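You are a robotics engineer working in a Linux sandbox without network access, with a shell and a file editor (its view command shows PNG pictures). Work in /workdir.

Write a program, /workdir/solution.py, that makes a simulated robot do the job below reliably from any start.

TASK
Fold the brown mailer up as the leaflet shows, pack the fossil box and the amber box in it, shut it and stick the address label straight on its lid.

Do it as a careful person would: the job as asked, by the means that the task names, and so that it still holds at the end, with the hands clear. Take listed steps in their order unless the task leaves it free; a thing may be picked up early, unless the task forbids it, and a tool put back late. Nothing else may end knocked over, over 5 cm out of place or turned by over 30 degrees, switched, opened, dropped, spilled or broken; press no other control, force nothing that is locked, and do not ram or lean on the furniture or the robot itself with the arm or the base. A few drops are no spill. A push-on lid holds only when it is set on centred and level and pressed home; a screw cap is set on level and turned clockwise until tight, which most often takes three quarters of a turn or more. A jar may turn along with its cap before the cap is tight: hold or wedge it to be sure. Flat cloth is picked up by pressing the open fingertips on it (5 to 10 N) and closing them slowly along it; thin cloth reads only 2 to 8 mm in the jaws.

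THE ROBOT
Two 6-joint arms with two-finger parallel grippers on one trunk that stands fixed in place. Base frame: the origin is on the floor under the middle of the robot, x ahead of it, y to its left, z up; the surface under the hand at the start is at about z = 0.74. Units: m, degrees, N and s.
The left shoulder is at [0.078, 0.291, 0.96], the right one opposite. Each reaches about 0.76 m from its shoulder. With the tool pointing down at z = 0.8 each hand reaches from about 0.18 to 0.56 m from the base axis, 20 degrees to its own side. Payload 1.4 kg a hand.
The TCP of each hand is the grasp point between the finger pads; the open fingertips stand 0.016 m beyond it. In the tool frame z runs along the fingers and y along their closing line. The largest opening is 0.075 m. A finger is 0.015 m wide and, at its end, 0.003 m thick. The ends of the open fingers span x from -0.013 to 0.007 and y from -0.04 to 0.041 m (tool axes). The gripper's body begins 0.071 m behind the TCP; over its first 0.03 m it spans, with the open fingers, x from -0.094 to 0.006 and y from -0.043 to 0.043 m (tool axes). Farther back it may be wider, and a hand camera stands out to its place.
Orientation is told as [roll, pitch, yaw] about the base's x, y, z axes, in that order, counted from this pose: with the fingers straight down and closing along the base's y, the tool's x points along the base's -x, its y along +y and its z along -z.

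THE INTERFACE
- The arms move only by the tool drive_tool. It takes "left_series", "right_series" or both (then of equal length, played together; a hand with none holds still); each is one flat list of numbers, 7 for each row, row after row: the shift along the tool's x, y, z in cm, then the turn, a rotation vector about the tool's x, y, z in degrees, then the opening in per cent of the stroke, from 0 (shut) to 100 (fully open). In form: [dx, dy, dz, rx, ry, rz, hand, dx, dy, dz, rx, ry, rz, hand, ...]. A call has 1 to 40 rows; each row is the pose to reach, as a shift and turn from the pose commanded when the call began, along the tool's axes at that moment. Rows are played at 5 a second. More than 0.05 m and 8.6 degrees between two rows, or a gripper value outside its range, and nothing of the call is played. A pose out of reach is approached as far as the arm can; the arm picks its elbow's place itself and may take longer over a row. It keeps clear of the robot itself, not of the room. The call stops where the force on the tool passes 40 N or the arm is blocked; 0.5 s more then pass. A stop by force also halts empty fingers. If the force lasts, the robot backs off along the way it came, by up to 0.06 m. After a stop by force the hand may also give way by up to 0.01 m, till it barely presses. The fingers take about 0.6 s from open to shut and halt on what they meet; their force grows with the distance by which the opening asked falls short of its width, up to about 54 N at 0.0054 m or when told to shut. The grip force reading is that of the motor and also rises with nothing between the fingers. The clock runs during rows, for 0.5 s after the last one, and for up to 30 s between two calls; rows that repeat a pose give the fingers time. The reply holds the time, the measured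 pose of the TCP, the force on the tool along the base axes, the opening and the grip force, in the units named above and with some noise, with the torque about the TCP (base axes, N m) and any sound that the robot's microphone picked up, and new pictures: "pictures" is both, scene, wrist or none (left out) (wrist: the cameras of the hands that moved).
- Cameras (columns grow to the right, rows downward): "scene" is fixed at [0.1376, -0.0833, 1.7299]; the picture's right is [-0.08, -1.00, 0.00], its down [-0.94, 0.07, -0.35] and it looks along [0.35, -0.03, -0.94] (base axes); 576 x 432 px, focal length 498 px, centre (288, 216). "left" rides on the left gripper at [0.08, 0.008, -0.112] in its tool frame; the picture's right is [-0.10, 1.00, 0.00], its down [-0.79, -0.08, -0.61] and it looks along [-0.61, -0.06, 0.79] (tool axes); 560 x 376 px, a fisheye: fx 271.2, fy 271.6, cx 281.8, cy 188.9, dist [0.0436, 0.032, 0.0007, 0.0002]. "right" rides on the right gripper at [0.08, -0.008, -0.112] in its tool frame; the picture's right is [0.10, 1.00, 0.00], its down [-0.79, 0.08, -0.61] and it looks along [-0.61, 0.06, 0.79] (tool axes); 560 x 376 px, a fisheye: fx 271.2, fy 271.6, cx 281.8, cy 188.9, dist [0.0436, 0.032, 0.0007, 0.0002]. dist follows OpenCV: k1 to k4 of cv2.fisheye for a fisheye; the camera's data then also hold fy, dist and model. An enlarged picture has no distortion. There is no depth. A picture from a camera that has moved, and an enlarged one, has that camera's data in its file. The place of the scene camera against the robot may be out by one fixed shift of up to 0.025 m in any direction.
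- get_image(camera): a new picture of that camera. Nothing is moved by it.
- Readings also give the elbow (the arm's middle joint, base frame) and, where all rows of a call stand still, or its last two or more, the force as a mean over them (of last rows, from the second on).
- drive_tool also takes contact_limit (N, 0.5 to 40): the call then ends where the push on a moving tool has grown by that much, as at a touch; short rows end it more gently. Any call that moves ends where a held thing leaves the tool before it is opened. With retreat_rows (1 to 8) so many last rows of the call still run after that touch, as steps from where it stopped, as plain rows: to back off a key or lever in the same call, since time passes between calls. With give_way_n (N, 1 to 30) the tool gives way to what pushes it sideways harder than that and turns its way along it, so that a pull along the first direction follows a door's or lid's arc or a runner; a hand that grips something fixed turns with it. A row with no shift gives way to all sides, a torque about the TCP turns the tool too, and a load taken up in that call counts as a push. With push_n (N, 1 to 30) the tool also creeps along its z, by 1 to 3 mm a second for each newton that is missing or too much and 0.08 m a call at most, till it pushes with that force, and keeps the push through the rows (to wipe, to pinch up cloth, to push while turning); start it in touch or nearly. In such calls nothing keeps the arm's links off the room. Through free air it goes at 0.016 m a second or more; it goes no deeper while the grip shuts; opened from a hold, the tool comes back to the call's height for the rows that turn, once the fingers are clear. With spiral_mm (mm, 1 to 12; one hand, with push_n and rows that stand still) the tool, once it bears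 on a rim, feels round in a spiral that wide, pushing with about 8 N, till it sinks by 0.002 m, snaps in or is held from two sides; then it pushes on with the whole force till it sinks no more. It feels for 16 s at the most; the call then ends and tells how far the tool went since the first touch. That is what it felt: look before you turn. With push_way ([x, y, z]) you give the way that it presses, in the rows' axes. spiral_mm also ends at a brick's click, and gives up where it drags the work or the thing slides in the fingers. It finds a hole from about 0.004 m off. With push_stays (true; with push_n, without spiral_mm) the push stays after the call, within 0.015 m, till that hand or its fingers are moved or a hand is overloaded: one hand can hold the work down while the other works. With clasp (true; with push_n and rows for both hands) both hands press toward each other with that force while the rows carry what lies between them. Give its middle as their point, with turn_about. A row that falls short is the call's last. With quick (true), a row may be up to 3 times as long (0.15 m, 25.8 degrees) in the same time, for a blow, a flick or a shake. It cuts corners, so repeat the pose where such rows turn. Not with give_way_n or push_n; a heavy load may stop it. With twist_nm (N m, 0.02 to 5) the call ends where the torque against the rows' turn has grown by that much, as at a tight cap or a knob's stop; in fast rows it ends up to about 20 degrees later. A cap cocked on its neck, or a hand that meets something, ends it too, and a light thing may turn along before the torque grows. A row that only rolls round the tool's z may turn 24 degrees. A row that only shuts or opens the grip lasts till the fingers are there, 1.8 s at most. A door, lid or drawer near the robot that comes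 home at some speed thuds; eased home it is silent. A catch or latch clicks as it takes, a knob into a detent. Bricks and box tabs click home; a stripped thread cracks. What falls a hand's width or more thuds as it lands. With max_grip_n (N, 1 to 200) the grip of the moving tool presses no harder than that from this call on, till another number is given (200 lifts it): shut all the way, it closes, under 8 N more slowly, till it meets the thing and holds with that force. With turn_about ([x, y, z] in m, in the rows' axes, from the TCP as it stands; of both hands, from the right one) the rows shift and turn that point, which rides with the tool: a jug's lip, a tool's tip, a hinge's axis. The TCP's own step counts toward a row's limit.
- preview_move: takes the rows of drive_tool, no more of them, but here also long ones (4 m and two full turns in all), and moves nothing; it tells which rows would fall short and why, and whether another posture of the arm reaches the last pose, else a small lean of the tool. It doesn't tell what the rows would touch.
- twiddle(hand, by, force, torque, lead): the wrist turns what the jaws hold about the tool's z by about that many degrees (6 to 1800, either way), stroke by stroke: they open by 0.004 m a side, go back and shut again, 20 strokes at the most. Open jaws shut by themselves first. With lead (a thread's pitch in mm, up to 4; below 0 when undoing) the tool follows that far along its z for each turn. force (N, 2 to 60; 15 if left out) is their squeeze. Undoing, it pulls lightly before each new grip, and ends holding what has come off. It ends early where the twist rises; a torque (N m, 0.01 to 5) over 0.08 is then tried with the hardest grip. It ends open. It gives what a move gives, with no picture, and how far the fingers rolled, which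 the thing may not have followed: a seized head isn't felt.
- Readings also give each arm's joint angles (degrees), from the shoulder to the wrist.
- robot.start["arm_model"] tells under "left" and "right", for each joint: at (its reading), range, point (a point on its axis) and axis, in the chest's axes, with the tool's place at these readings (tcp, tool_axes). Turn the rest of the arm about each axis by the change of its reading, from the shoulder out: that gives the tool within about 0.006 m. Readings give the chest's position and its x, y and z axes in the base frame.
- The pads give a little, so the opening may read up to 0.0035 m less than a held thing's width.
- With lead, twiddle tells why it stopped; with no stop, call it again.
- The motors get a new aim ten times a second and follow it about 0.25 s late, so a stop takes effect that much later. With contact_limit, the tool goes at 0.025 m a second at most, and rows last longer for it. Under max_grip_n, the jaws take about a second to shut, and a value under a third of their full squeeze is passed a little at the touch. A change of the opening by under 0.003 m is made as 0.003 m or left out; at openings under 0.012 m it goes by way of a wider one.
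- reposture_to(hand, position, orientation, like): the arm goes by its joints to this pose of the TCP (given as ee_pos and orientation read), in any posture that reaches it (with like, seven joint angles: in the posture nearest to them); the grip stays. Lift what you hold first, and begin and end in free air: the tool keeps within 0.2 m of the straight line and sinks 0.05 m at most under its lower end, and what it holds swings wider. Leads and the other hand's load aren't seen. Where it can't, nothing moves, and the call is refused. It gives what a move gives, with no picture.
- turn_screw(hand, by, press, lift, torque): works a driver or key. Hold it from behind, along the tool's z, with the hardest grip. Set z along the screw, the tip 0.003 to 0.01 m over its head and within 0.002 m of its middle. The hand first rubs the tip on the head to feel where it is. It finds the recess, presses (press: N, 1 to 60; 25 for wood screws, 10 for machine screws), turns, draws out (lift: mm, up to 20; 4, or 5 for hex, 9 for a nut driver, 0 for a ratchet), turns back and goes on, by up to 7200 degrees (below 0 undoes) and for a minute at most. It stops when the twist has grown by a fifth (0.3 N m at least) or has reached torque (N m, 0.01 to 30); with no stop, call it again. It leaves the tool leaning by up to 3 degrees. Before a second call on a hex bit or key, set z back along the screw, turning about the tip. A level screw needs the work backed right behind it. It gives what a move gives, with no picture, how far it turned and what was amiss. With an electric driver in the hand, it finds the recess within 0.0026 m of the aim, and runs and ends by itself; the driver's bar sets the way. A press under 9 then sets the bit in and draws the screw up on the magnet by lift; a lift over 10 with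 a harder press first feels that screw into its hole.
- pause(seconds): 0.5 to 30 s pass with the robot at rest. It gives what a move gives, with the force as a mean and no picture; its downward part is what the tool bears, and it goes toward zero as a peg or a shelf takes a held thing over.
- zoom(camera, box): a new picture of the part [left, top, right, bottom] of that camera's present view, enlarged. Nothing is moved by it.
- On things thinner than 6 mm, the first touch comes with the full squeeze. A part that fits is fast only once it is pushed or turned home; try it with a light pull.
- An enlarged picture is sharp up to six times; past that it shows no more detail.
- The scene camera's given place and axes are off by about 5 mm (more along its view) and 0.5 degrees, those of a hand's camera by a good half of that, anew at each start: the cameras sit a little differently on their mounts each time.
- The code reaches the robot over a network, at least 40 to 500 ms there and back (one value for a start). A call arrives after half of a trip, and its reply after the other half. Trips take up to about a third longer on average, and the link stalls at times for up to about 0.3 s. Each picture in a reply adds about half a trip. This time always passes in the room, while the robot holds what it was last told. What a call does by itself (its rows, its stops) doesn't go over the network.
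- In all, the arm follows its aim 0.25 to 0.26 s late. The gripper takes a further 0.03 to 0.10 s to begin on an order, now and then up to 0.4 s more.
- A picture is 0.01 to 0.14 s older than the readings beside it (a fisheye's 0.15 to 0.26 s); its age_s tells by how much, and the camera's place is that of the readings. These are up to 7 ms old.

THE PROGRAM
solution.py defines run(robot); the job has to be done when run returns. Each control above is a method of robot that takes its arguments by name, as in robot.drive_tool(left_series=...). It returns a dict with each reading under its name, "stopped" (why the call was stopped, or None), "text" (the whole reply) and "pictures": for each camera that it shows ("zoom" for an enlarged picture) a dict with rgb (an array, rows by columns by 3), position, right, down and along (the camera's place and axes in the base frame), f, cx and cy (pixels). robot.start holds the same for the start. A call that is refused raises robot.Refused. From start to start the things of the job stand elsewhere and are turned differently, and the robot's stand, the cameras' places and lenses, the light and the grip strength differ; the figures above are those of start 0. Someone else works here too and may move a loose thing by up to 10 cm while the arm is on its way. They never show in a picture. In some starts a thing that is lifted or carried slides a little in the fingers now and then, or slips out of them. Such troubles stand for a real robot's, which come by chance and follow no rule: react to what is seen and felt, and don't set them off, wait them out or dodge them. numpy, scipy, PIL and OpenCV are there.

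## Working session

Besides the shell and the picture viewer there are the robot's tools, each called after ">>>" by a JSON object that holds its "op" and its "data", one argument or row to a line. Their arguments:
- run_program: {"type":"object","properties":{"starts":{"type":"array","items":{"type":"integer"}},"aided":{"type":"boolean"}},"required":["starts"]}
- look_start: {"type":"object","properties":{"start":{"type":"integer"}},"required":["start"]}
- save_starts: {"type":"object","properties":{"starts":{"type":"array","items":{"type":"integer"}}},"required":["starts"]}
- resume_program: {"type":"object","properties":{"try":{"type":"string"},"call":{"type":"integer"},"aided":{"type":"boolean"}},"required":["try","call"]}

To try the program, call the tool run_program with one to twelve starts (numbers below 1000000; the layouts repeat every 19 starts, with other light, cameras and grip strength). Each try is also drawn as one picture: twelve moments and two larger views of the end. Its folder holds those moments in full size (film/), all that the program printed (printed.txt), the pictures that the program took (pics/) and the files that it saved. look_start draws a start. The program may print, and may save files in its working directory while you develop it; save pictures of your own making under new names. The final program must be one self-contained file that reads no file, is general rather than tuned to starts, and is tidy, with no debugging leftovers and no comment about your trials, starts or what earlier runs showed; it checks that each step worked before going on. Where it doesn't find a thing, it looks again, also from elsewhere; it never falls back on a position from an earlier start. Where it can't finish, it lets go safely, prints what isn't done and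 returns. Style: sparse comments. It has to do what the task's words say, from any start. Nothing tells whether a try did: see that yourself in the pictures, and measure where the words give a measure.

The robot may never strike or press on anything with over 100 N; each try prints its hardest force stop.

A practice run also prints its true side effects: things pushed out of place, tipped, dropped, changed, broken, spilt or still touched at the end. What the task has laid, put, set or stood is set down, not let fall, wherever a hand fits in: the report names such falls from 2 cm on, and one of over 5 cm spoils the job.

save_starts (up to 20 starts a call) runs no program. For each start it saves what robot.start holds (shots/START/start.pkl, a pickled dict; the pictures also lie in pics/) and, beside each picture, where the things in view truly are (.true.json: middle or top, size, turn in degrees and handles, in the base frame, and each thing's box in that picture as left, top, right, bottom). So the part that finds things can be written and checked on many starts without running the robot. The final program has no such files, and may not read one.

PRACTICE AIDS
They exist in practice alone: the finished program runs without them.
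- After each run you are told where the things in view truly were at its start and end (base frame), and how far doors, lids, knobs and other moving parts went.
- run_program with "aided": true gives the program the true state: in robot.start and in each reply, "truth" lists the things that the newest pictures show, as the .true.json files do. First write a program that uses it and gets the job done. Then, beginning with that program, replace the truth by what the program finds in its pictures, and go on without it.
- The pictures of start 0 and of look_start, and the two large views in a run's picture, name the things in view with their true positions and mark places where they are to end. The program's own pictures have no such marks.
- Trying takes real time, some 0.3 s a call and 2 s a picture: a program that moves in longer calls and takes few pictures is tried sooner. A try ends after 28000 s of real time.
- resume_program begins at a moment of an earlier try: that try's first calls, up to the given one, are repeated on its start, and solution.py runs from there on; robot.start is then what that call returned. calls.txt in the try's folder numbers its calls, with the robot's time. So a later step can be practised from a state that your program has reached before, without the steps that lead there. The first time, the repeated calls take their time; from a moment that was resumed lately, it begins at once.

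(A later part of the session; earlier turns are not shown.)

```bash
cd /workdir && sed -n 194,248p job.py
```

```text
    b.swing(h,[at(130,44).but([-20,0,0]),at(85,44)]);sight(b,h);b.move(h,at(36,44),step=12,free=1);b.move(h,at(36,0),hold=3,max_grip_n=200);b.check_pinch(h)
    b.bear(h,at(36,0,15),'front',hold=3);b.doubt(4);b.survey()
def let_go(b,h):
    if h not in b.holding:return
    w=b.now(h).slack();b.move(h,[w,w.but([-6,0,3],g=36)],hold=2);b.move(h,w.but([-6,h*30,70],g=36),step=12);b.aside(h)
def free_hands(b):
    for h in list(b.holding):let_go(b,h);b.doubt(4);b.survey()
def turn_ear(b,h,ear,wall,tilt,r,height,top,M=100,extra=0):
    """Sweeps an ear or a wing round past its place and lets it spring back; wall gives its carrier's angle meanwhile."""
    parent,_,pivot,outline=PANELS[ear+'L'];X=np.sign(outline[0][0])*(54+height)
    def at(a,load=1,off=0):
        T=fold({**b.ang,parent:wall(a),ear+'L':a})[ear+'L'];return W(h,app(T,[X,pivot+r-min(a,60)/6,-3-off]),tilt(a),F=T[:3,2]*M*load/r)
    first=lambda:at(b.angle(h,ear),0,14);b.swing(h,[first().but([0,h*25,150]),first().but([0,h*25,60])],step=20);sight(b,h);a0=b.angle(h,ear)
    b.move(h,[first().but([0,h*25,30]),first()],step=20);rest=.6*(top-10);b.expect(30,h,**{ear:rest})
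    b.move(h,[at(a0,0)]+[at(a) for a in np.linspace(max(14,a0+10),top,8)],step=7);b.insist(h,extra);b.wait(25)
    b.move(h,[at(a,load) for a,load in zip(np.linspace(top,rest,4)[1:],(.6,.3,0))]+[at(rest,0,10)],step=12)
    w=b.now(h);b.move(h,[w.but([-10,h*25,40]),w.but([-25,h*50,100])])
    if parent not in b.fixed:b.expect(8,**{parent:wall(top)})
    b.look(h);b.expect(5,h,**{ear:b.angle(h,ear)});b.aside(h);b.survey()
def back_ear(b,h):
    free='back' not in b.fixed;wall=lambda a:np.interp(a,(0,14,60,125),(b.ang['back'],88,84,75) if free else(89,89,88,84))
    turn_ear(b,h,'earB',wall,table((0,15,12,-45),(45,15,15,-45),(90,0,42,-40),(150,-10,46,-27)),39,22,150 if free else 145)
def front_ear(b,h): turn_ear(b,h,'earF',lambda a:88,lambda a:(-90,38,0),38,28,126)
def nudge_back(b,h):
    at=lambda X,Y=106,Z=104,F=0:W(h,(X,Y,Z),(0,22,-35),F=(-F,0,0));X=86+120/np.tan(rad(b.ang['back']))
    b.swing(h,[at(0,200,120),at(X,175,110),at(X)]);b.move(h,at(57,F=1),step=10);b.move(h,at(90),step=10);b.move(h,[at(95,175,110),at(0,200,120)])
    b.expect(8,back=84);b.aside(h);b.survey()
def U(a): return np.array([0,np.cos(rad(a)),np.sin(rad(a))])
SIDE=np.array([-5,85.6,1.4]);SIDE_PITCH=27
def lift_side(b,h):
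    f=Flap(b,h,'inner',(-5,207.2),(0,1),'top',80,5,dict(outer=10,inner=13));f.loosen(3,45,8);f.yaw=0;f.under(1,table((15,25,10),(57,10,SIDE_PITCH)),57,18)
    held=lambda outer,psi,M,g=0,r=38:W(h,SIDE+59.1*U(outer)+6.8*U(psi-8)+r*U(psi),(0,SIDE_PITCH,psi-90),g,0,U(outer+90)*M/59)
    b.move(h,held(10,80,70,6),step=8);b.move(h,held(10,80,70),hold=3);b.check_pinch(h);b.expect(10,h,outer=40,top=20);b.expect(3,h,inner=1)
    b.move(h,[held(16,82,190),held(35,90,190),held(55,97,200),held(70,101,210),held(80,104,230)],step=8);b.wait(3)
    b.move(h,[held(60,85,100),held(40,65,0),held(40,65,0,24),held(40,65,0,24,85)],step=12);b.move(h,b.now(h).but(U(-25)*[1,45*h,45]))
    b.look(h);b.survey()
def roll_side(b,h):
    """Stands the outer wall up and turns the inner wall over it with the open fingers."""
    a0=b.angle(h,'outer');p0=b.angle(h,'top')+b.angle(h,'inner')
    def spot(outer,phi,r,off=0):
        top=min(phi-min(8,(phi-p0)/4),95);corner=SIDE+59.1*U(outer);return corner,corner+6.8*U(outer+top)+(r-6.8)*U(outer+phi)+(2.5+off)*U(outer+phi-90)
    def push(outer,phi,r,off=0):
        corner,p=spot(outer,phi,r,off);F=np.linalg.solve([np.cross([1,0,0],p-c)[1:] for c in(SIDE,corner)],[200*(outer-a0)/(90-a0),80*min(1,(phi-p0)/28)])
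        return W(h,p,(0,SIDE_PITCH,-42),44,-1,[0,*F])
    def turn(phi,r,F):
        back=np.array([SIDE[0],87.2,35]);d=spot(90,phi,r)[1]-back;return W(h,back,(0,SIDE_PITCH,-np.degrees(np.arctan2(d[2],-d[1]))),norm(d),1,[0,*F])
    def prop(outer,r,roll,off=0): return W(h,SIDE+r*U(outer)+(1.4+off)*U(outer-90),(0,SIDE_PITCH,roll),75,1,U(outer+90)*(outer-32)*3/r)
    if p0<55:
        b.move(h,[push(a0,p0,70,25),push(a0,p0,22,14)],step=15,free=1)
        b.move(h,[push(a0,p0,22),push((a0+90)/2,p0+11,23),push(89,52,25),push(90,68,26),push(90,82,28)],step=7)
    else:
        b.swing(h,prop(32,125,-60,8));sight(b,h);b.move(h,[prop(32,50,-60,8),prop(47,51,-59),prop(62,52,-58),prop(76,50,-55),prop(90,48,-52)],step=7)
    b.expect(6,h,outer=40,top=55,inner=45);b.move(h,[turn(95,28,(-3,-2.7)),turn(115,29,(-4,-3)),turn(135,30,(-4.5,-3)),turn(155,32,(-4.5,-3))],step=7)
    if norm(b.error(h))>16:raise Trouble('the inner wall does not turn in')
def astride(h,z,g,F=(0,0,0),X=SIDE[0],Y=82.2,roll=0): return W(h,(X,Y,z),(0,SIDE_PITCH,roll),g,0,F)
```

```bash
cd /workdir && cat core.py
```

```text
LEFT,RIGHT=1,-1;HAND={LEFT:'left',RIGHT:'right'}
DOWN=np.diag([-1.,1,-1]);JI=[0,1,3,4,5,6]
STIFF=np.array([80,80,80,10,10,10.])
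FLEX=rad([.06,.05,.07,.5,.3,.2]);PLAY=rad([-.19,-.05,-.05,0,-.1,-.1]);QMID=np.array([0,.7,1.5,.7,1.57,0])
ARM_SIGMA=np.r_[rad([1.8]*6),rad([.8]*6),FLEX*.7,rad([.3,.25,.25,.4,.35,.35]),[.7]*3,[1.]*3]
SCENE,CREASES,THING,STATES=slice(3,9),slice(69,85),85,88;ARM={LEFT:9,RIGHT:39}
class Trouble(Exception):
    """A move or a look went wrong."""
class Kin:
    def __init__(s,m):
        chest=np.array([0,0,960.])
        s.at=rad(m['at'])[JI]; s.lim=rad(m['range'])[JI]
        s.pt=np.array(m['point'])[JI]*1000+chest; s.ax=unit(np.array(m['axis'])[JI])
        U,_,V=np.linalg.svd(np.array(m['tool_axes']).T); s.T=frame(U@V,np.array(m['tcp'])*1000+chest)
    def fk(s,q):
        R=np.eye(3);t=np.zeros(3);P=[];A=[]
        for pt,ax,Ri in zip(s.pt,s.ax,Rv(s.ax*(q-s.at)[:,None])):
            P.append(R@pt+t);A.append(R@ax);t=t+R@(pt-Ri@pt);R=R@Ri
        return frame(R,t)@s.T,np.array(P),np.array(A)
    def solve(s,T):
        """Joint angles for tool poses, in closed form."""
        T0,pt,ax=s.fk(rad([0,0,90,0,90,0]));centre=np.array([pt[4,0],*pt[5,1:]]);upper,fore=(pt[2:4]-pt[1:3])[:,::2]@[1,1j]
        w=T[...,:3,:3]@app(inv(T0),centre)+T[...,:3,3]-pt[0];heading=np.arctan2(w[...,1],w[...,0])
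        x,z=(Rv(-UP*heading.reshape(-1,1)).reshape(T[...,:3,:3].shape)@T[...,:3,k,None] for k in(0,2));x,z=x[...,0],z[...,0]
        pitch=np.arctan2(-z[...,2],z[...,0]);down=np.stack([-np.sin(pitch),0*pitch,-np.cos(pitch)],-1)
        d=np.hypot(w[...,0],w[...,1])+1j*w[...,2]-(pt[1]-pt[0])[::2]@[1,1j]-(centre[0]-pt[3,0])*np.exp(-1j*pitch)
        bend=np.arccos(np.clip((abs(d)**2-abs(upper)**2-abs(fore)**2)/2/abs(upper*fore),-1,1))
        q2=np.angle(upper/d*(1+abs(fore/upper)*np.exp(-1j*bend)));q3=bend-np.angle(upper/fore)
        return np.stack([heading*ax[0,2],q2,q3+np.pi/2,pitch-q2-q3,np.pi/2+np.arcsin(np.clip(z[...,1],-1,1))*ax[4,2],np.arctan2(dot(np.cross(down,x),z),dot(down,x))[...,0]*ax[5,0]],-1)
    def room(s,q):
        """Roughly how many mm the tool is from a joint's limit or the arm's full stretch."""
        return np.minimum(3*np.degrees(np.minimum(q-s.lim[:,0],s.lim[:,1]-q).min(-1)),510*(.995-np.cos(q[...,2]/2-rad(7))))
    def within(s,q,margin):
        """Keeps angles off the joints' limits, and the arm off its full stretch."""
        q=q+max(rad(28+margin)-q[2],0)*np.array([0,-.5,1,-.5,0,0]);return np.clip(q,s.lim[:,0]+rad(margin),s.lim[:,1]-rad(margin))
    def ik(s,T,q=None):
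        q=s.solve(T) if q is None else q.copy()
        for _ in range(15):
            T0,P,A=s.fk(q);J=np.vstack([np.cross(A,T0[:3,3]-P).T,A.T*200])
            e=np.r_[T[:3,3]-T0[:3,3],rv(T[:3,:3]@T0[:3,:3].T)*200]
            if np.abs(e).max()<.01:break
            d=np.linalg.solve(J.T@J+10*np.eye(6),J.T@e);q=s.within(q+d*min(1,.4/np.abs(d).max()),-4)
        return q,norm(e)<15
    def loads(s,q,p,F):
        T,P,A=s.fk(q);g=np.zeros(6)
        for m,c,k in((1.2,(P[1]+P[2])/2,2),(1,(P[2]+P[3])/2,3),(.45,P[3]*.3+P[4]*.7,4),(.4,P[5],5),(.7,app(T,[-40,0,-90]),6)):
            g[:k]-=np.cross(A[:k],c-P[:k])[:,2]*m*.0098
        return g,np.cross(A,p-P)@F/1000
def tipoff(g,side): return np.array([-2,side*g/2,16.])
class P:
    """A fingertip's place (side 0: between both), the tool's rotation, the opening, and the force to press with."""
    def __init__(s,p,R,g=0,side=0,F=(0,0,0)): s.p=np.array(p,float);s.R=R;s.g=g;s.side=side;s.F=np.array(F,float)
    def T(s): return frame(s.R,s.p-s.R@tipoff(s.g,s.side))
    def moved(s,M): return P(app(M,s.p),M[:3,:3]@s.R,s.g,s.side,M[:3,:3]@s.F)
    def on(s,side): return s.but(p=app(s.T(),tipoff(s.g,side)),side=side)
    def at(s,T): return s.but(p=app(T,tipoff(s.g,s.side)),R=T[:3,:3])
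    def to(s,o,t): return P(s.p+(o.p-s.p)*t,s.R@Rv(rv(s.R.T@o.R)*t),s.g+(o.g-s.g)*t,o.side,s.F+(o.F-s.F)*t)
    def but(s,d=0,**k): return P(**{**vars(s),'p':s.p+d,**k})
    def slack(s): return s.but(F=(0,0,0))
def W(h,p,o,g=0,side=0,F=(0,0,0)):
    """A pose of the left hand with o = yaw, pitch and roll, mirrored for the right one."""
    m=np.array([1,h,1]);return P(m*p,Rz(h*o[0])@Rx(h*o[2])@Ry(-o[1])@DOWN,g,h*side,m*F)
def screws(A,Pt,C): return np.vstack([(np.cross(A,C[:3,3]-Pt)@C[:3,:3]).T,(A@C[:3,:3]).T*200])
def shifts(A,C): return np.vstack([(A@C[:3,:3]).T,np.zeros((3,len(A)))])
class Arm:
    """One soft arm: where its tool truly is, and what to command for a wanted pose and force."""
    def __init__(s,h,start,x):
        s.name=HAND[h];s.K=Kin(start['arm_model'][s.name]);s.x=x;s.dir=np.zeros(6);s.tau=np.zeros(6);s.read(start)
        s.goal=P([0,0,0],DOWN,min(s.w,75));s.cmd=s.Tr;s.here();s.lag=np.tile(rad([.28,.85,.65,.55,.45,.45]),(2,1))
        s.mount=inv(s.Tr)@Cam(start['pictures'][s.name]).T;s.mount[:3,3]=80,8*h,-112
    def read(s,r):
        s.Tr=frame(Rot.from_euler('xyz',r[s.name+'_orientation'],degrees=True).as_matrix()@DOWN,np.array(r[s.name+'_ee_pos'])*1000)
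        s.w=r[s.name+'_gripper_width']*1000;s.q=s.K.ik(s.Tr,rad(r[s.name+'_joint angles'])[JI])[0]
    def slip(s,q):
        """True minus read joint angles, their derivative by the calibration, and the torques of the wanted force."""
        g,t=s.K.loads(q,s.goal.p,s.goal.F);B=np.hstack([np.diag(v) for v in(np.ones(6),q-QMID,g-t,np.ones(6))])
        return B@s.x[:24]+FLEX*(g-t)+PLAY*s.dir,B,t
    def pose(s): return s.K.fk(s.q+s.slip(s.q)[0])
    def here(s): s.qt=s.q+s.slip(s.q)[0];s.goal=s.goal.at(s.pose()[0])
    def force(s):
        T,Pt,A=s.pose();p=s.goal.at(T).p;J=np.cross(A,p-Pt)
        return s.goal.F+np.linalg.solve(J.T@(J/STIFF[:,None])/1000,s.goal.p-p)
    def camera(s):
        T,Pt,A=s.pose();tip=frame(p=[0,0,16]);C=T@tip@twist(s.x[24:])@inv(tip)@s.mount;R=T[:3,:3]
        return C,np.c_[screws(A,Pt,C)@s.slip(s.q)[1],shifts(R.T,C),screws(R.T,app(T,[0,0,16]),C)/200]
    def aim(s,w):
        """The pose to command, and what it gives: the wanted pose, with no more force than the arm can strain for."""
        q,ok=s.K.ik(w.T(),s.qt);s.goal=w;t=s.slip(q)[2];strain=norm(s.K.fk(q+t/STIFF)[0][:3,3]-w.T()[:3,3])
        if not ok:raise Trouble(f'{w.p.round()} is out of reach for the {s.name} arm')
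        if strain>111:return s.aim(w.but(F=w.F*108/strain))
        s.dir=np.clip(s.dir+(q-s.qt+.15*(t-s.tau)/STIFF)/rad(.1),-1,1);s.qt=q;s.tau=t
        d,_,t=s.slip(q-s.slip(q)[0]);s.qd=q-d
        return s.K.fk(s.K.within(s.qd+s.dir*np.where(s.dir>0,*s.lag)+t/STIFF,.5))[0],w
def named(h,**ang): return {(k if k in PANELS else k+'LR'[h<0]):a for k,a in ang.items()}
def listed(path): return path if isinstance(path,list) else[path]
def shortened(last,rows):
    """Splits the rows that step farther than the robot allows."""
    out={h:[] for h in rows}
    for row in zip(*rows.values()):
        steps=[inv(last[h])@T for h,(T,_) in zip(rows,row)];n=int(max(max(norm(D[:3,3])/48,norm(rv(D[:3,:3]))/rad(8.3)) for D in steps))+1
        for h,D,(T,w) in zip(rows,steps,row):out[h]+=[(last[h]@frame(Rv(rv(D[:3,:3])*t),D[:3,3]*t),w) for t in np.arange(1,n+1)/n];last[h]=T
    return out
class Rig:
    """The robot, with one Kalman filter for the mailer, its creases, the thing in view, the scene camera and both arms' errors."""
    def __init__(s,robot):
        s.r=robot;s.x=np.zeros(STATES);s.P=np.diag(np.r_[1,1,1,[14]*3,[1.7]*3,ARM_SIGMA,ARM_SIGMA,[.3]*16,1,1,1]**2)
        s.A={h:Arm(h,robot.start,s.x[k:k+30]) for h,k in ARM.items()};s.eye=Cam(robot.start['pictures']['scene'])
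        s.fixed=set();s.holding={};s.carrying=set();s.clicks=0;s.obstacles=[];s.put_back=None;s.edge=0;s.foot=TABLE;s.places={};s.reserved=[]
        s.parked={h:parking(h,a.K,s.eye.T[:3,3]) for h,a in s.A.items()}
    @property
    def M(s): return frame(Rv(UP*s.x[2]),[*s.x[:2],TABLE])
    @property
    def ang(s): return dict(zip(HINGES,s.x[CREASES]))
    def angle(s,h,name): return s.ang[name if name in PANELS else name+'LR'[h<0]]
    def place(s,thing): return frame(Rv(UP*s.x[THING+2]),[*s.x[THING:THING+2],s.foot]) if thing else s.M
    def scene(s): return s.eye.T@twist(s.x[SCENE])
    def now(s,h): return s.A[h].goal.moved(inv(s.M))
    def tip(s,h): a=s.A[h];return app(inv(s.M)@a.pose()[0],tipoff(a.w,a.goal.side))
    def error(s,h): return s.tip(h)-s.now(h).p
    def force(s,h): return s.M[:3,:3].T@s.A[h].force()
    def wait(s,seconds): s.r.pause(seconds=seconds)
    def assume(s,k,values,sd):
        k=k+np.arange(len(values));s.x[k]=values;s.P[k]=0;s.P[:,k]=0;s.P[k,k]=np.square(sd)
    def expect(s,sd,h=LEFT,**ang):
        for name,a in named(h,**ang).items():s.assume(CREASES.start+HINGES.index(name),[a],sd)
    def fix(s,h=LEFT,**ang): s.expect(.05,h,**ang);s.fixed=s.fixed|set(named(h,**ang))
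    def expect_thing(s,x,y,yaw,foot): s.assume(THING,[x,y,yaw],[6,6,.1]);s.foot=foot
    def distance(s,places): return norm((places-s.x[:3])*[1,1,120],axis=-1)
    def doubt(s,mm): s.P[:3,:3]+=np.diag([mm,mm,mm/100])**2
    def fit(s,cam,C,Jc,loose,thing):
        """Fits the mailer or a thing to a picture and updates the filter; returns the share of its outline that was found."""
        O=s.place(thing);k=THING if thing else 0;n=7 if thing else 22;J=np.zeros((n,STATES));y0=np.zeros(n);extra=np.r_[[25.]*6,np.zeros(n-6)]
        J[:6]=Jc;J[:6,k:k+2]=shifts(np.eye(3)[:2],C);J[:6,k+2:k+3]=screws(UP[None],O[:3,3],C)
        if not thing:
            free=np.array([name not in s.fixed for name in HINGES]);J[6:,CREASES]=np.eye(16);y0[6:]=s.x[CREASES];extra[6:]=2*free-.2;s.P[CREASES,CREASES]+=np.diag(free*.3)
        spread=lambda:J@s.P@J.T+np.eye(n)*.25;S=spread()+np.diag(extra)
        y,H,hits,share=fit_thing(cam,inv(C)@O,y0,S,thing) if thing else fit_mailer(cam,inv(C)@O,y0,S)
        if hits<15 or share<.27:return 0
        pull=(H+inv(S))@(y-y0)
        for i in range(8):
            S=spread();dy=np.linalg.solve(H+inv(S),pull)
            if dy[:6]@inv(S[:6,:6])@dy[:6]<9:break
            s.P+=np.diag(loose**2)*1.6**i
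        S=spread();dy=np.linalg.solve(H+inv(S),pull);G=s.P@J.T@inv(S);s.x+=G@dy;s.P-=G@(S-inv(H+inv(S)))@G.T;s.P=(s.P+s.P.T)/2
        return share
    def picture(s,camera): return Cam(s.r.get_image(camera=camera)['pictures'][camera])
    def look(s,h,thing=None):
        k=ARM[h];C,Ja=s.A[h].camera();J=np.zeros((6,STATES));J[:,k:k+30]=-Ja;loose=np.zeros(STATES);loose[k:k+30]=ARM_SIGMA*np.repeat([.05,.1,.2,.7,.3],6)
        return s.fit(s.picture(HAND[h]),C,J,loose,thing)
    def survey(s,thing=None):
        half=np.array([4,3])*(16.25 if thing else 32.5);middle=app(inv(s.scene())@s.place(thing),(0,0,0) if thing else(40,0,30))
        u=np.clip(s.eye.px(middle),half,s.eye.rgb.shape[1::-1]-half);cam=Cam(s.r.zoom(camera='scene',box=np.r_[u-half,u+half].tolist())['pictures']['zoom'])
        C=s.scene()@inv(s.eye.T)@cam.T;J=np.zeros((6,STATES));loose=np.zeros(STATES);k=THING if thing else 0;loose[k:k+3]=1.5,1.5,rad(.7);axes=s.eye.T[:3,:3].T
        J[:,SCENE]=-np.hstack([shifts(axes,C),screws(axes,s.eye.T[:3,3],C)/200]);return s.fit(cam,C,J,loose,thing)
    def check_mount(s,h):
        a=s.A[h];place,error,score=camera_place(Cam(s.r.zoom(camera=a.name,box=[175,70,390,285])['pictures']['zoom']),a.mount,a.w)
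        if error<1.5 and score>.25:a.mount[:3,3]=place
    def anchor(s,h):
        """Makes the commanded pose a known one again."""
        a=s.A[h];a.cmd=a.Tr;orientation=Rot.from_matrix(a.Tr[:3,:3]@DOWN).as_euler('xyz',degrees=True)
        with suppress(s.r.Refused):a.read(s.r.reposture_to(hand=a.name,position=(a.Tr[:3,3]/1000).tolist(),orientation=orientation.tolist(),like=np.degrees(np.insert(a.q,2,0)).tolist()))
    def play(s,rows,**options):
        """Drives rows of (commanded pose, wanted pose) for each hand, and goes on after harmless stops."""
        stops=0
        while all(rows.values()):
            rows=shortened({h:s.A[h].cmd for h in rows},rows)
            series={HAND[h]+'_series':[float(v) for T,w in R[:40] for D in[inv(s.A[h].cmd)@T] for v in(*D[:3,3]/10,*np.degrees(rv(D[:3,:3])),np.clip(w.g/.75,0,100))] for h,R in rows.items()}
            reply=s.r.drive_tool(**series,**options);text=reply['text'];s.clicks+=''.join(re.findall('heard:.*',text)).count('click')
            stop=re.search(r'stopped in row (\d+) \((\w+) hand',text);by_holder=bool(stop) and stop[2]+'_series' not in series
            harmless=bool(stop) and stops<4 and(by_holder or 'left the tool' in text);n=int(stop[1]) if harmless else 40
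            for a in s.A.values():a.read(reply)
            for h,R in rows.items():s.A[h].cmd,s.A[h].goal=R[:n][-1];rows[h]=R[n-harmless:]
            if reply['stopped'] or 'out of reach' in text:
                held={h:s.now(h) for h in s.holding if h not in rows};stops+=1
                for h,a in s.A.items():s.anchor(h);a.goal=a.goal.slack();a.here()
                for h,w in held.items():s.bear(h,w.but(F=w.F*(1-.12*by_holder)),s.holding[h])
                if not harmless:raise Trouble(reply['stopped'] or 'a hand could not get to its pose')
    def go(s,paths,step=30,hold=0,free=0,**options):
        """Moves hands through poses in the mailer's frame; free > 0 says that they end in the air, to learn the joints' lag."""
        paths={h:[w.moved(s.M) for w in listed(path)] for h,path in paths.items()};legs=list(zip(*paths.values()));rows={h:[] for h in paths}
        for k,leg in enumerate(legs):
            pairs=[((rows[h][-1] if k else s.A[h].goal).on(w.side),w) for h,w in zip(paths,leg)]
            n=int(np.ceil(max(max(1,norm(w.p-v.p)/step,np.degrees(norm(rv(v.R.T@w.R)))/5.5,norm(w.F-v.F)/2.5,norm(w.T()[:3,3]-v.T()[:3,3])/32) for v,w in pairs)))
            last=k==len(legs)-1;times=np.r_[1:n,[n-.35,n-.1] if last and step>10 else[],[n]*(1+hold*last)]/n
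            for h,(v,w) in zip(paths,pairs):rows[h]+=[v.to(w,t) for t in times]
        for h in paths:
            a=s.A[h];k=ARM[h]+18+np.arange(6);keep=np.exp(-norm(a.K.solve(rows[h][-1].T())-a.qt)/.6)
            s.x[k]*=keep;s.P[k]*=keep;s.P[:,k]*=keep;s.P[k,k]+=ARM_SIGMA[18:24]**2*(1-keep**2)
        try:
            plans={h:copy(s.A[h]) for h in paths};rows={h:[plans[h].aim(w) for w in R] for h,R in rows.items()}
            s.play(rows,**options)
            for h,plan in plans.items():a=s.A[h];a.dir,a.qt,a.qd,a.tau=plan.dir,plan.qt,plan.qd,plan.tau
        except(Trouble,s.r.Refused) as error:
            for h in paths:s.holding.pop(h,None);s.A[h].qt=s.A[h].K.solve(s.A[h].goal.T())
            raise Trouble(str(error)) from None
        for h in paths:
            a=s.A[h]
            if free and norm(s.error(h))>17:raise Trouble(f'something is in the way of the {a.name} hand')
            a.lag=np.clip(a.lag+np.array([a.dir==1,a.dir==-1])*(a.qd-a.q)*a.dir*free,rad(-.2),rad(1.2))
    def move(s,h,path,**options): s.go({h:path},**options)
    def bear(s,h,w,where,**options):
        """Lets a hand hold the mailer down, with less force if the robot stops at that much."""
        try:s.move(h,w,**options)
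        except Trouble:s.move(h,w.but(F=w.F*.8),**options)
        s.holding[h]=where
    def arc(s,h,path):
        """Leads up to a path from above, along a line that is straight in the joints."""
        K=s.A[h].K;path=listed(path);start=s.now(h).slack().but(UP*4);up,over=(w.but(UP*max(130-w.p[2],5)) for w in(start,path[0]))
        joints=lambda w,margin:K.within(K.ik(w.moved(s.M).T())[0],margin);pose=lambda w,q:w.at(inv(s.M)@K.fk(q)[0]);s.holding.pop(h,None)
        q0,q1=joints(up,6),joints(over,6);return [pose(start,joints(start,-3))]+[pose(over if t else up,q0+(q1-q0)*t) for t in np.arange(7)/6]+path
    def swing(s,h,path,**options): s.go({h:s.arc(h,path)},**options)
    def aside(s,*hands):
        out={h:s.parked[h].moved(inv(s.M)).but(g=0 if h in s.carrying else 40) for h in hands or HAND}
        paths={h:s.arc(h,w) for h,w in out.items() if norm(s.now(h).p-w.p)>20}
        if paths:s.go(paths)
        for h in paths:
            if norm(s.tip(h)-out[h].p)>16:s.anchor(h)
    def insist(s,h,least=0):
        """Adds the level force that the fingertip lacks to get to its place."""
        w=s.now(h);ahead=unit(w.F*[1,1,0]);more=(s.force(h)-w.F)*[1,1,0];more+=ahead*max(least-more@ahead,0)
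        s.move(h,w.but(F=w.F+more*2.5/max(norm(more),2.5)),hold=2)
    def check_pinch(s,h,least=1,most=6):
        if not least<s.A[h].w<most:raise Trouble(f'the fingers hold {s.A[h].w:.1f} mm')
class Rehearsal(Rig):
    """Notes the poses that steps would go through, and moves nothing."""
    def __init__(s,b):
        vars(s).update(vars(b),x=b.x.copy(),P=b.P.copy(),A={h:copy(a) for h,a in b.A.items()},holding=dict(b.holding),carrying=set())
        s.poses={h:[b.now(h)]*(h in b.holding) for h in HAND}
    def go(s,paths,**options):
        for h,path in paths.items():s.poses[h]+=listed(path);s.A[h].goal=s.poses[h][-1].moved(s.M)
    def arc(s,h,path): s.holding.pop(h,None);return path
    def tip(s,h): return s.now(h).p
    def force(s,h): return s.now(h).F
    def look(s,*_): return 1
    survey=wait=aside=check_pinch=insist=look
def ring(x,y,z): return densify([(*p,z) for p in((x[0],y[0]),(x[1],y[0]),(x[1],y[1]),(x[0],y[1]),(x[0],y[0]))],22)
HULL=np.vstack([ring((-94,6),(-43,43),z) for z in(-55,-101)]+[ring((-80,-8),(-36,36),z) for z in(-135,-170)]+[ring((72,98),(-22,22),z) for z in(-100,-128)]+[[(x,y,z) for x,z in((-95,-40),(-60,-28),(4,-25)) for y in(-25,25)]])
def block(O,x,y,z): return inv(O@frame(p=np.mean([x,y,z],1))),np.ptp([x,y,z],axis=1)/2
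TRUNK=[block(np.eye(4),(-300,175),(-600,600),(0,860))]+[block(np.eye(4),(-300,190),(h*200,h*400),(0,930)) for h in HAND]
OPEN_MAILER=[block(np.eye(4),*size) for size in(((-56,56),(-88,88),(0,64)),((44,66),(-123,123),(0,145)),((40,70),(-76,76),(0,218)))]
def parking(h,K,eye):
    """A pose to wait in, in which the arm hides little of the table from the scene camera."""
    rays=unit(np.array(list(product(range(260,600,30),range(-420,421,40),(TABLE,TABLE+80))))-eye)
    def hidden(w):
        limbs=densify(K.fk(K.solve(w.T()))[1][1:],30);body=np.vstack([limbs,app(w.T(),HULL)])-eye
        radius=np.r_[[55]*len(limbs),[20]*len(HULL)];along=np.maximum(rays@body.T,0);return((body**2).sum(1)-along**2<radius**2).any(1).mean()
    poses=[W(h,p,(yaw,pitch,0)) for p,yaw,pitch in(((200,560,950),30,15),((30,570,950),60,15),((390,410,1080),20,45),((400,290,1080),0,45))]
    return min(poses,key=lambda w:hidden(w)+.04*poses.index(w))
def gap(points,blocks):
    """The least distance of some points from any of these blocks, below 0 inside."""
    points=np.moveaxis(points,-1,0).astype('f4',order='C');least=np.inf
    for O,half in blocks:
        x,y,z=(abs(np.tensordot(row[:3],points,1)+row[3])-size for row,size in zip(O[:3].astype('f4'),half.astype('f4')))
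        least=np.minimum(least,np.maximum(np.maximum(x,y),z).min(-1))
    return least
def ease(b,h,path,blocks=()):
    """How comfortably a hand takes these poses: the least of its clearance and its joints' room, 36 mm at most."""
    K=b.A[h].K;T=np.array([w.moved(b.M).T() for w in path]);points=np.vstack([app(t,HULL) for t in T])
    return min(K.room(K.solve(T)).min(),gap(points,[*TRUNK,*blocks]),points[:,2].min()-TABLE,36)
def frames(places): return np.array([frame(Rv(UP*yaw),[x,y,TABLE]) for x,y,yaw in places])
def carried(points,M): return points@M[:,:3,:3].transpose(0,2,1)+M[:,None,:3,3]
def thinned(cloud): return cloud[np.unique(np.round(cloud/12),axis=0,return_index=True)[1]]
def rim(b): return np.vstack([app(T,densify([(*p,0) for p in PANELS[n][3]],20)) for n,T in fold(b.ang).items()])
def comfort(b,steps,places):
    """The ease of some steps at each of these places of the mailer, counting what stands around it."""
    trial=Rehearsal(b)
    for step in steps:step(trial)
    M=frames(places);cloud=[rim(b)*[1,.95,1]];worst=np.minimum(places[:,0]-b.edge-70,36)
    for h,poses in trial.poses.items():
        if poses:K=b.A[h].K;worst=np.minimum(worst,K.room(K.solve(M[:,None]@np.array([w.T() for w in poses]))).min(1))
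        cloud+=[app(w.T(),HULL) for w in poses]+[[w.on(side).p for side in HAND] for w in poses]
    cloud=thinned(np.vstack(cloud));cloud=cloud[(cloud[:,2]<210)&(norm(cloud[:,:2],axis=1)>110)]
    for i in filter(len,np.array_split(np.flatnonzero(worst>-20),20)):
        gaps=[worst[i],gap(carried(cloud,M[i]),b.obstacles)+12,gap(carried(cloud[cloud[:,2]>20],M[i]),TRUNK)]
        if b.reserved:gaps.append(gap(carried(thinned(np.vstack(b.reserved)),inv(M[i])),OPEN_MAILER))
        worst[i]=np.min(gaps,0)
    return np.maximum(worst,-30)
def route(b,goal):
    """Frames from the mailer's place to a goal, on a line that is bowed to keep it off its neighbours."""
    t=np.linspace(0,1,7)[:,None];outline=rim(b);way=lambda bow:frames(b.x[:3]+(goal-b.x[:3])*t+np.sin(np.pi*t)*bow*[1,1,1/120])
    bows=np.array(list(product((0,-20,20),(0,-15,15,-30,30),(0,-15,15))))*min(b.distance(goal)/100,1)
    return way(max(bows,key=lambda bow:min(gap(carried(outline,way(bow)[1:-1]),b.obstacles).min(),6)-norm(bow)/10))
def best_place(b,steps,later=()):
    """The worth of the best place of the mailer for some steps, and that place."""
    grid=np.stack(np.meshgrid(range(258,472,12),range(-140,161,20),rad(range(-42,43,6)),indexing='ij'),-1);places=grid.reshape(-1,3)
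    worth=np.minimum(comfort(b,steps,places),27);around=uniform_filter(worth.reshape(grid.shape[:3]),3,mode='constant').ravel()
    worth=(worth+np.minimum(around,worth))/2-b.distance(places)/50;top=np.argsort(-worth)[:150]
    if later:worth[top]+=.4*np.minimum(comfort(b,later,places[top]),24)
    k=top[worth[top].argmax()];return worth[k],places[k]
```

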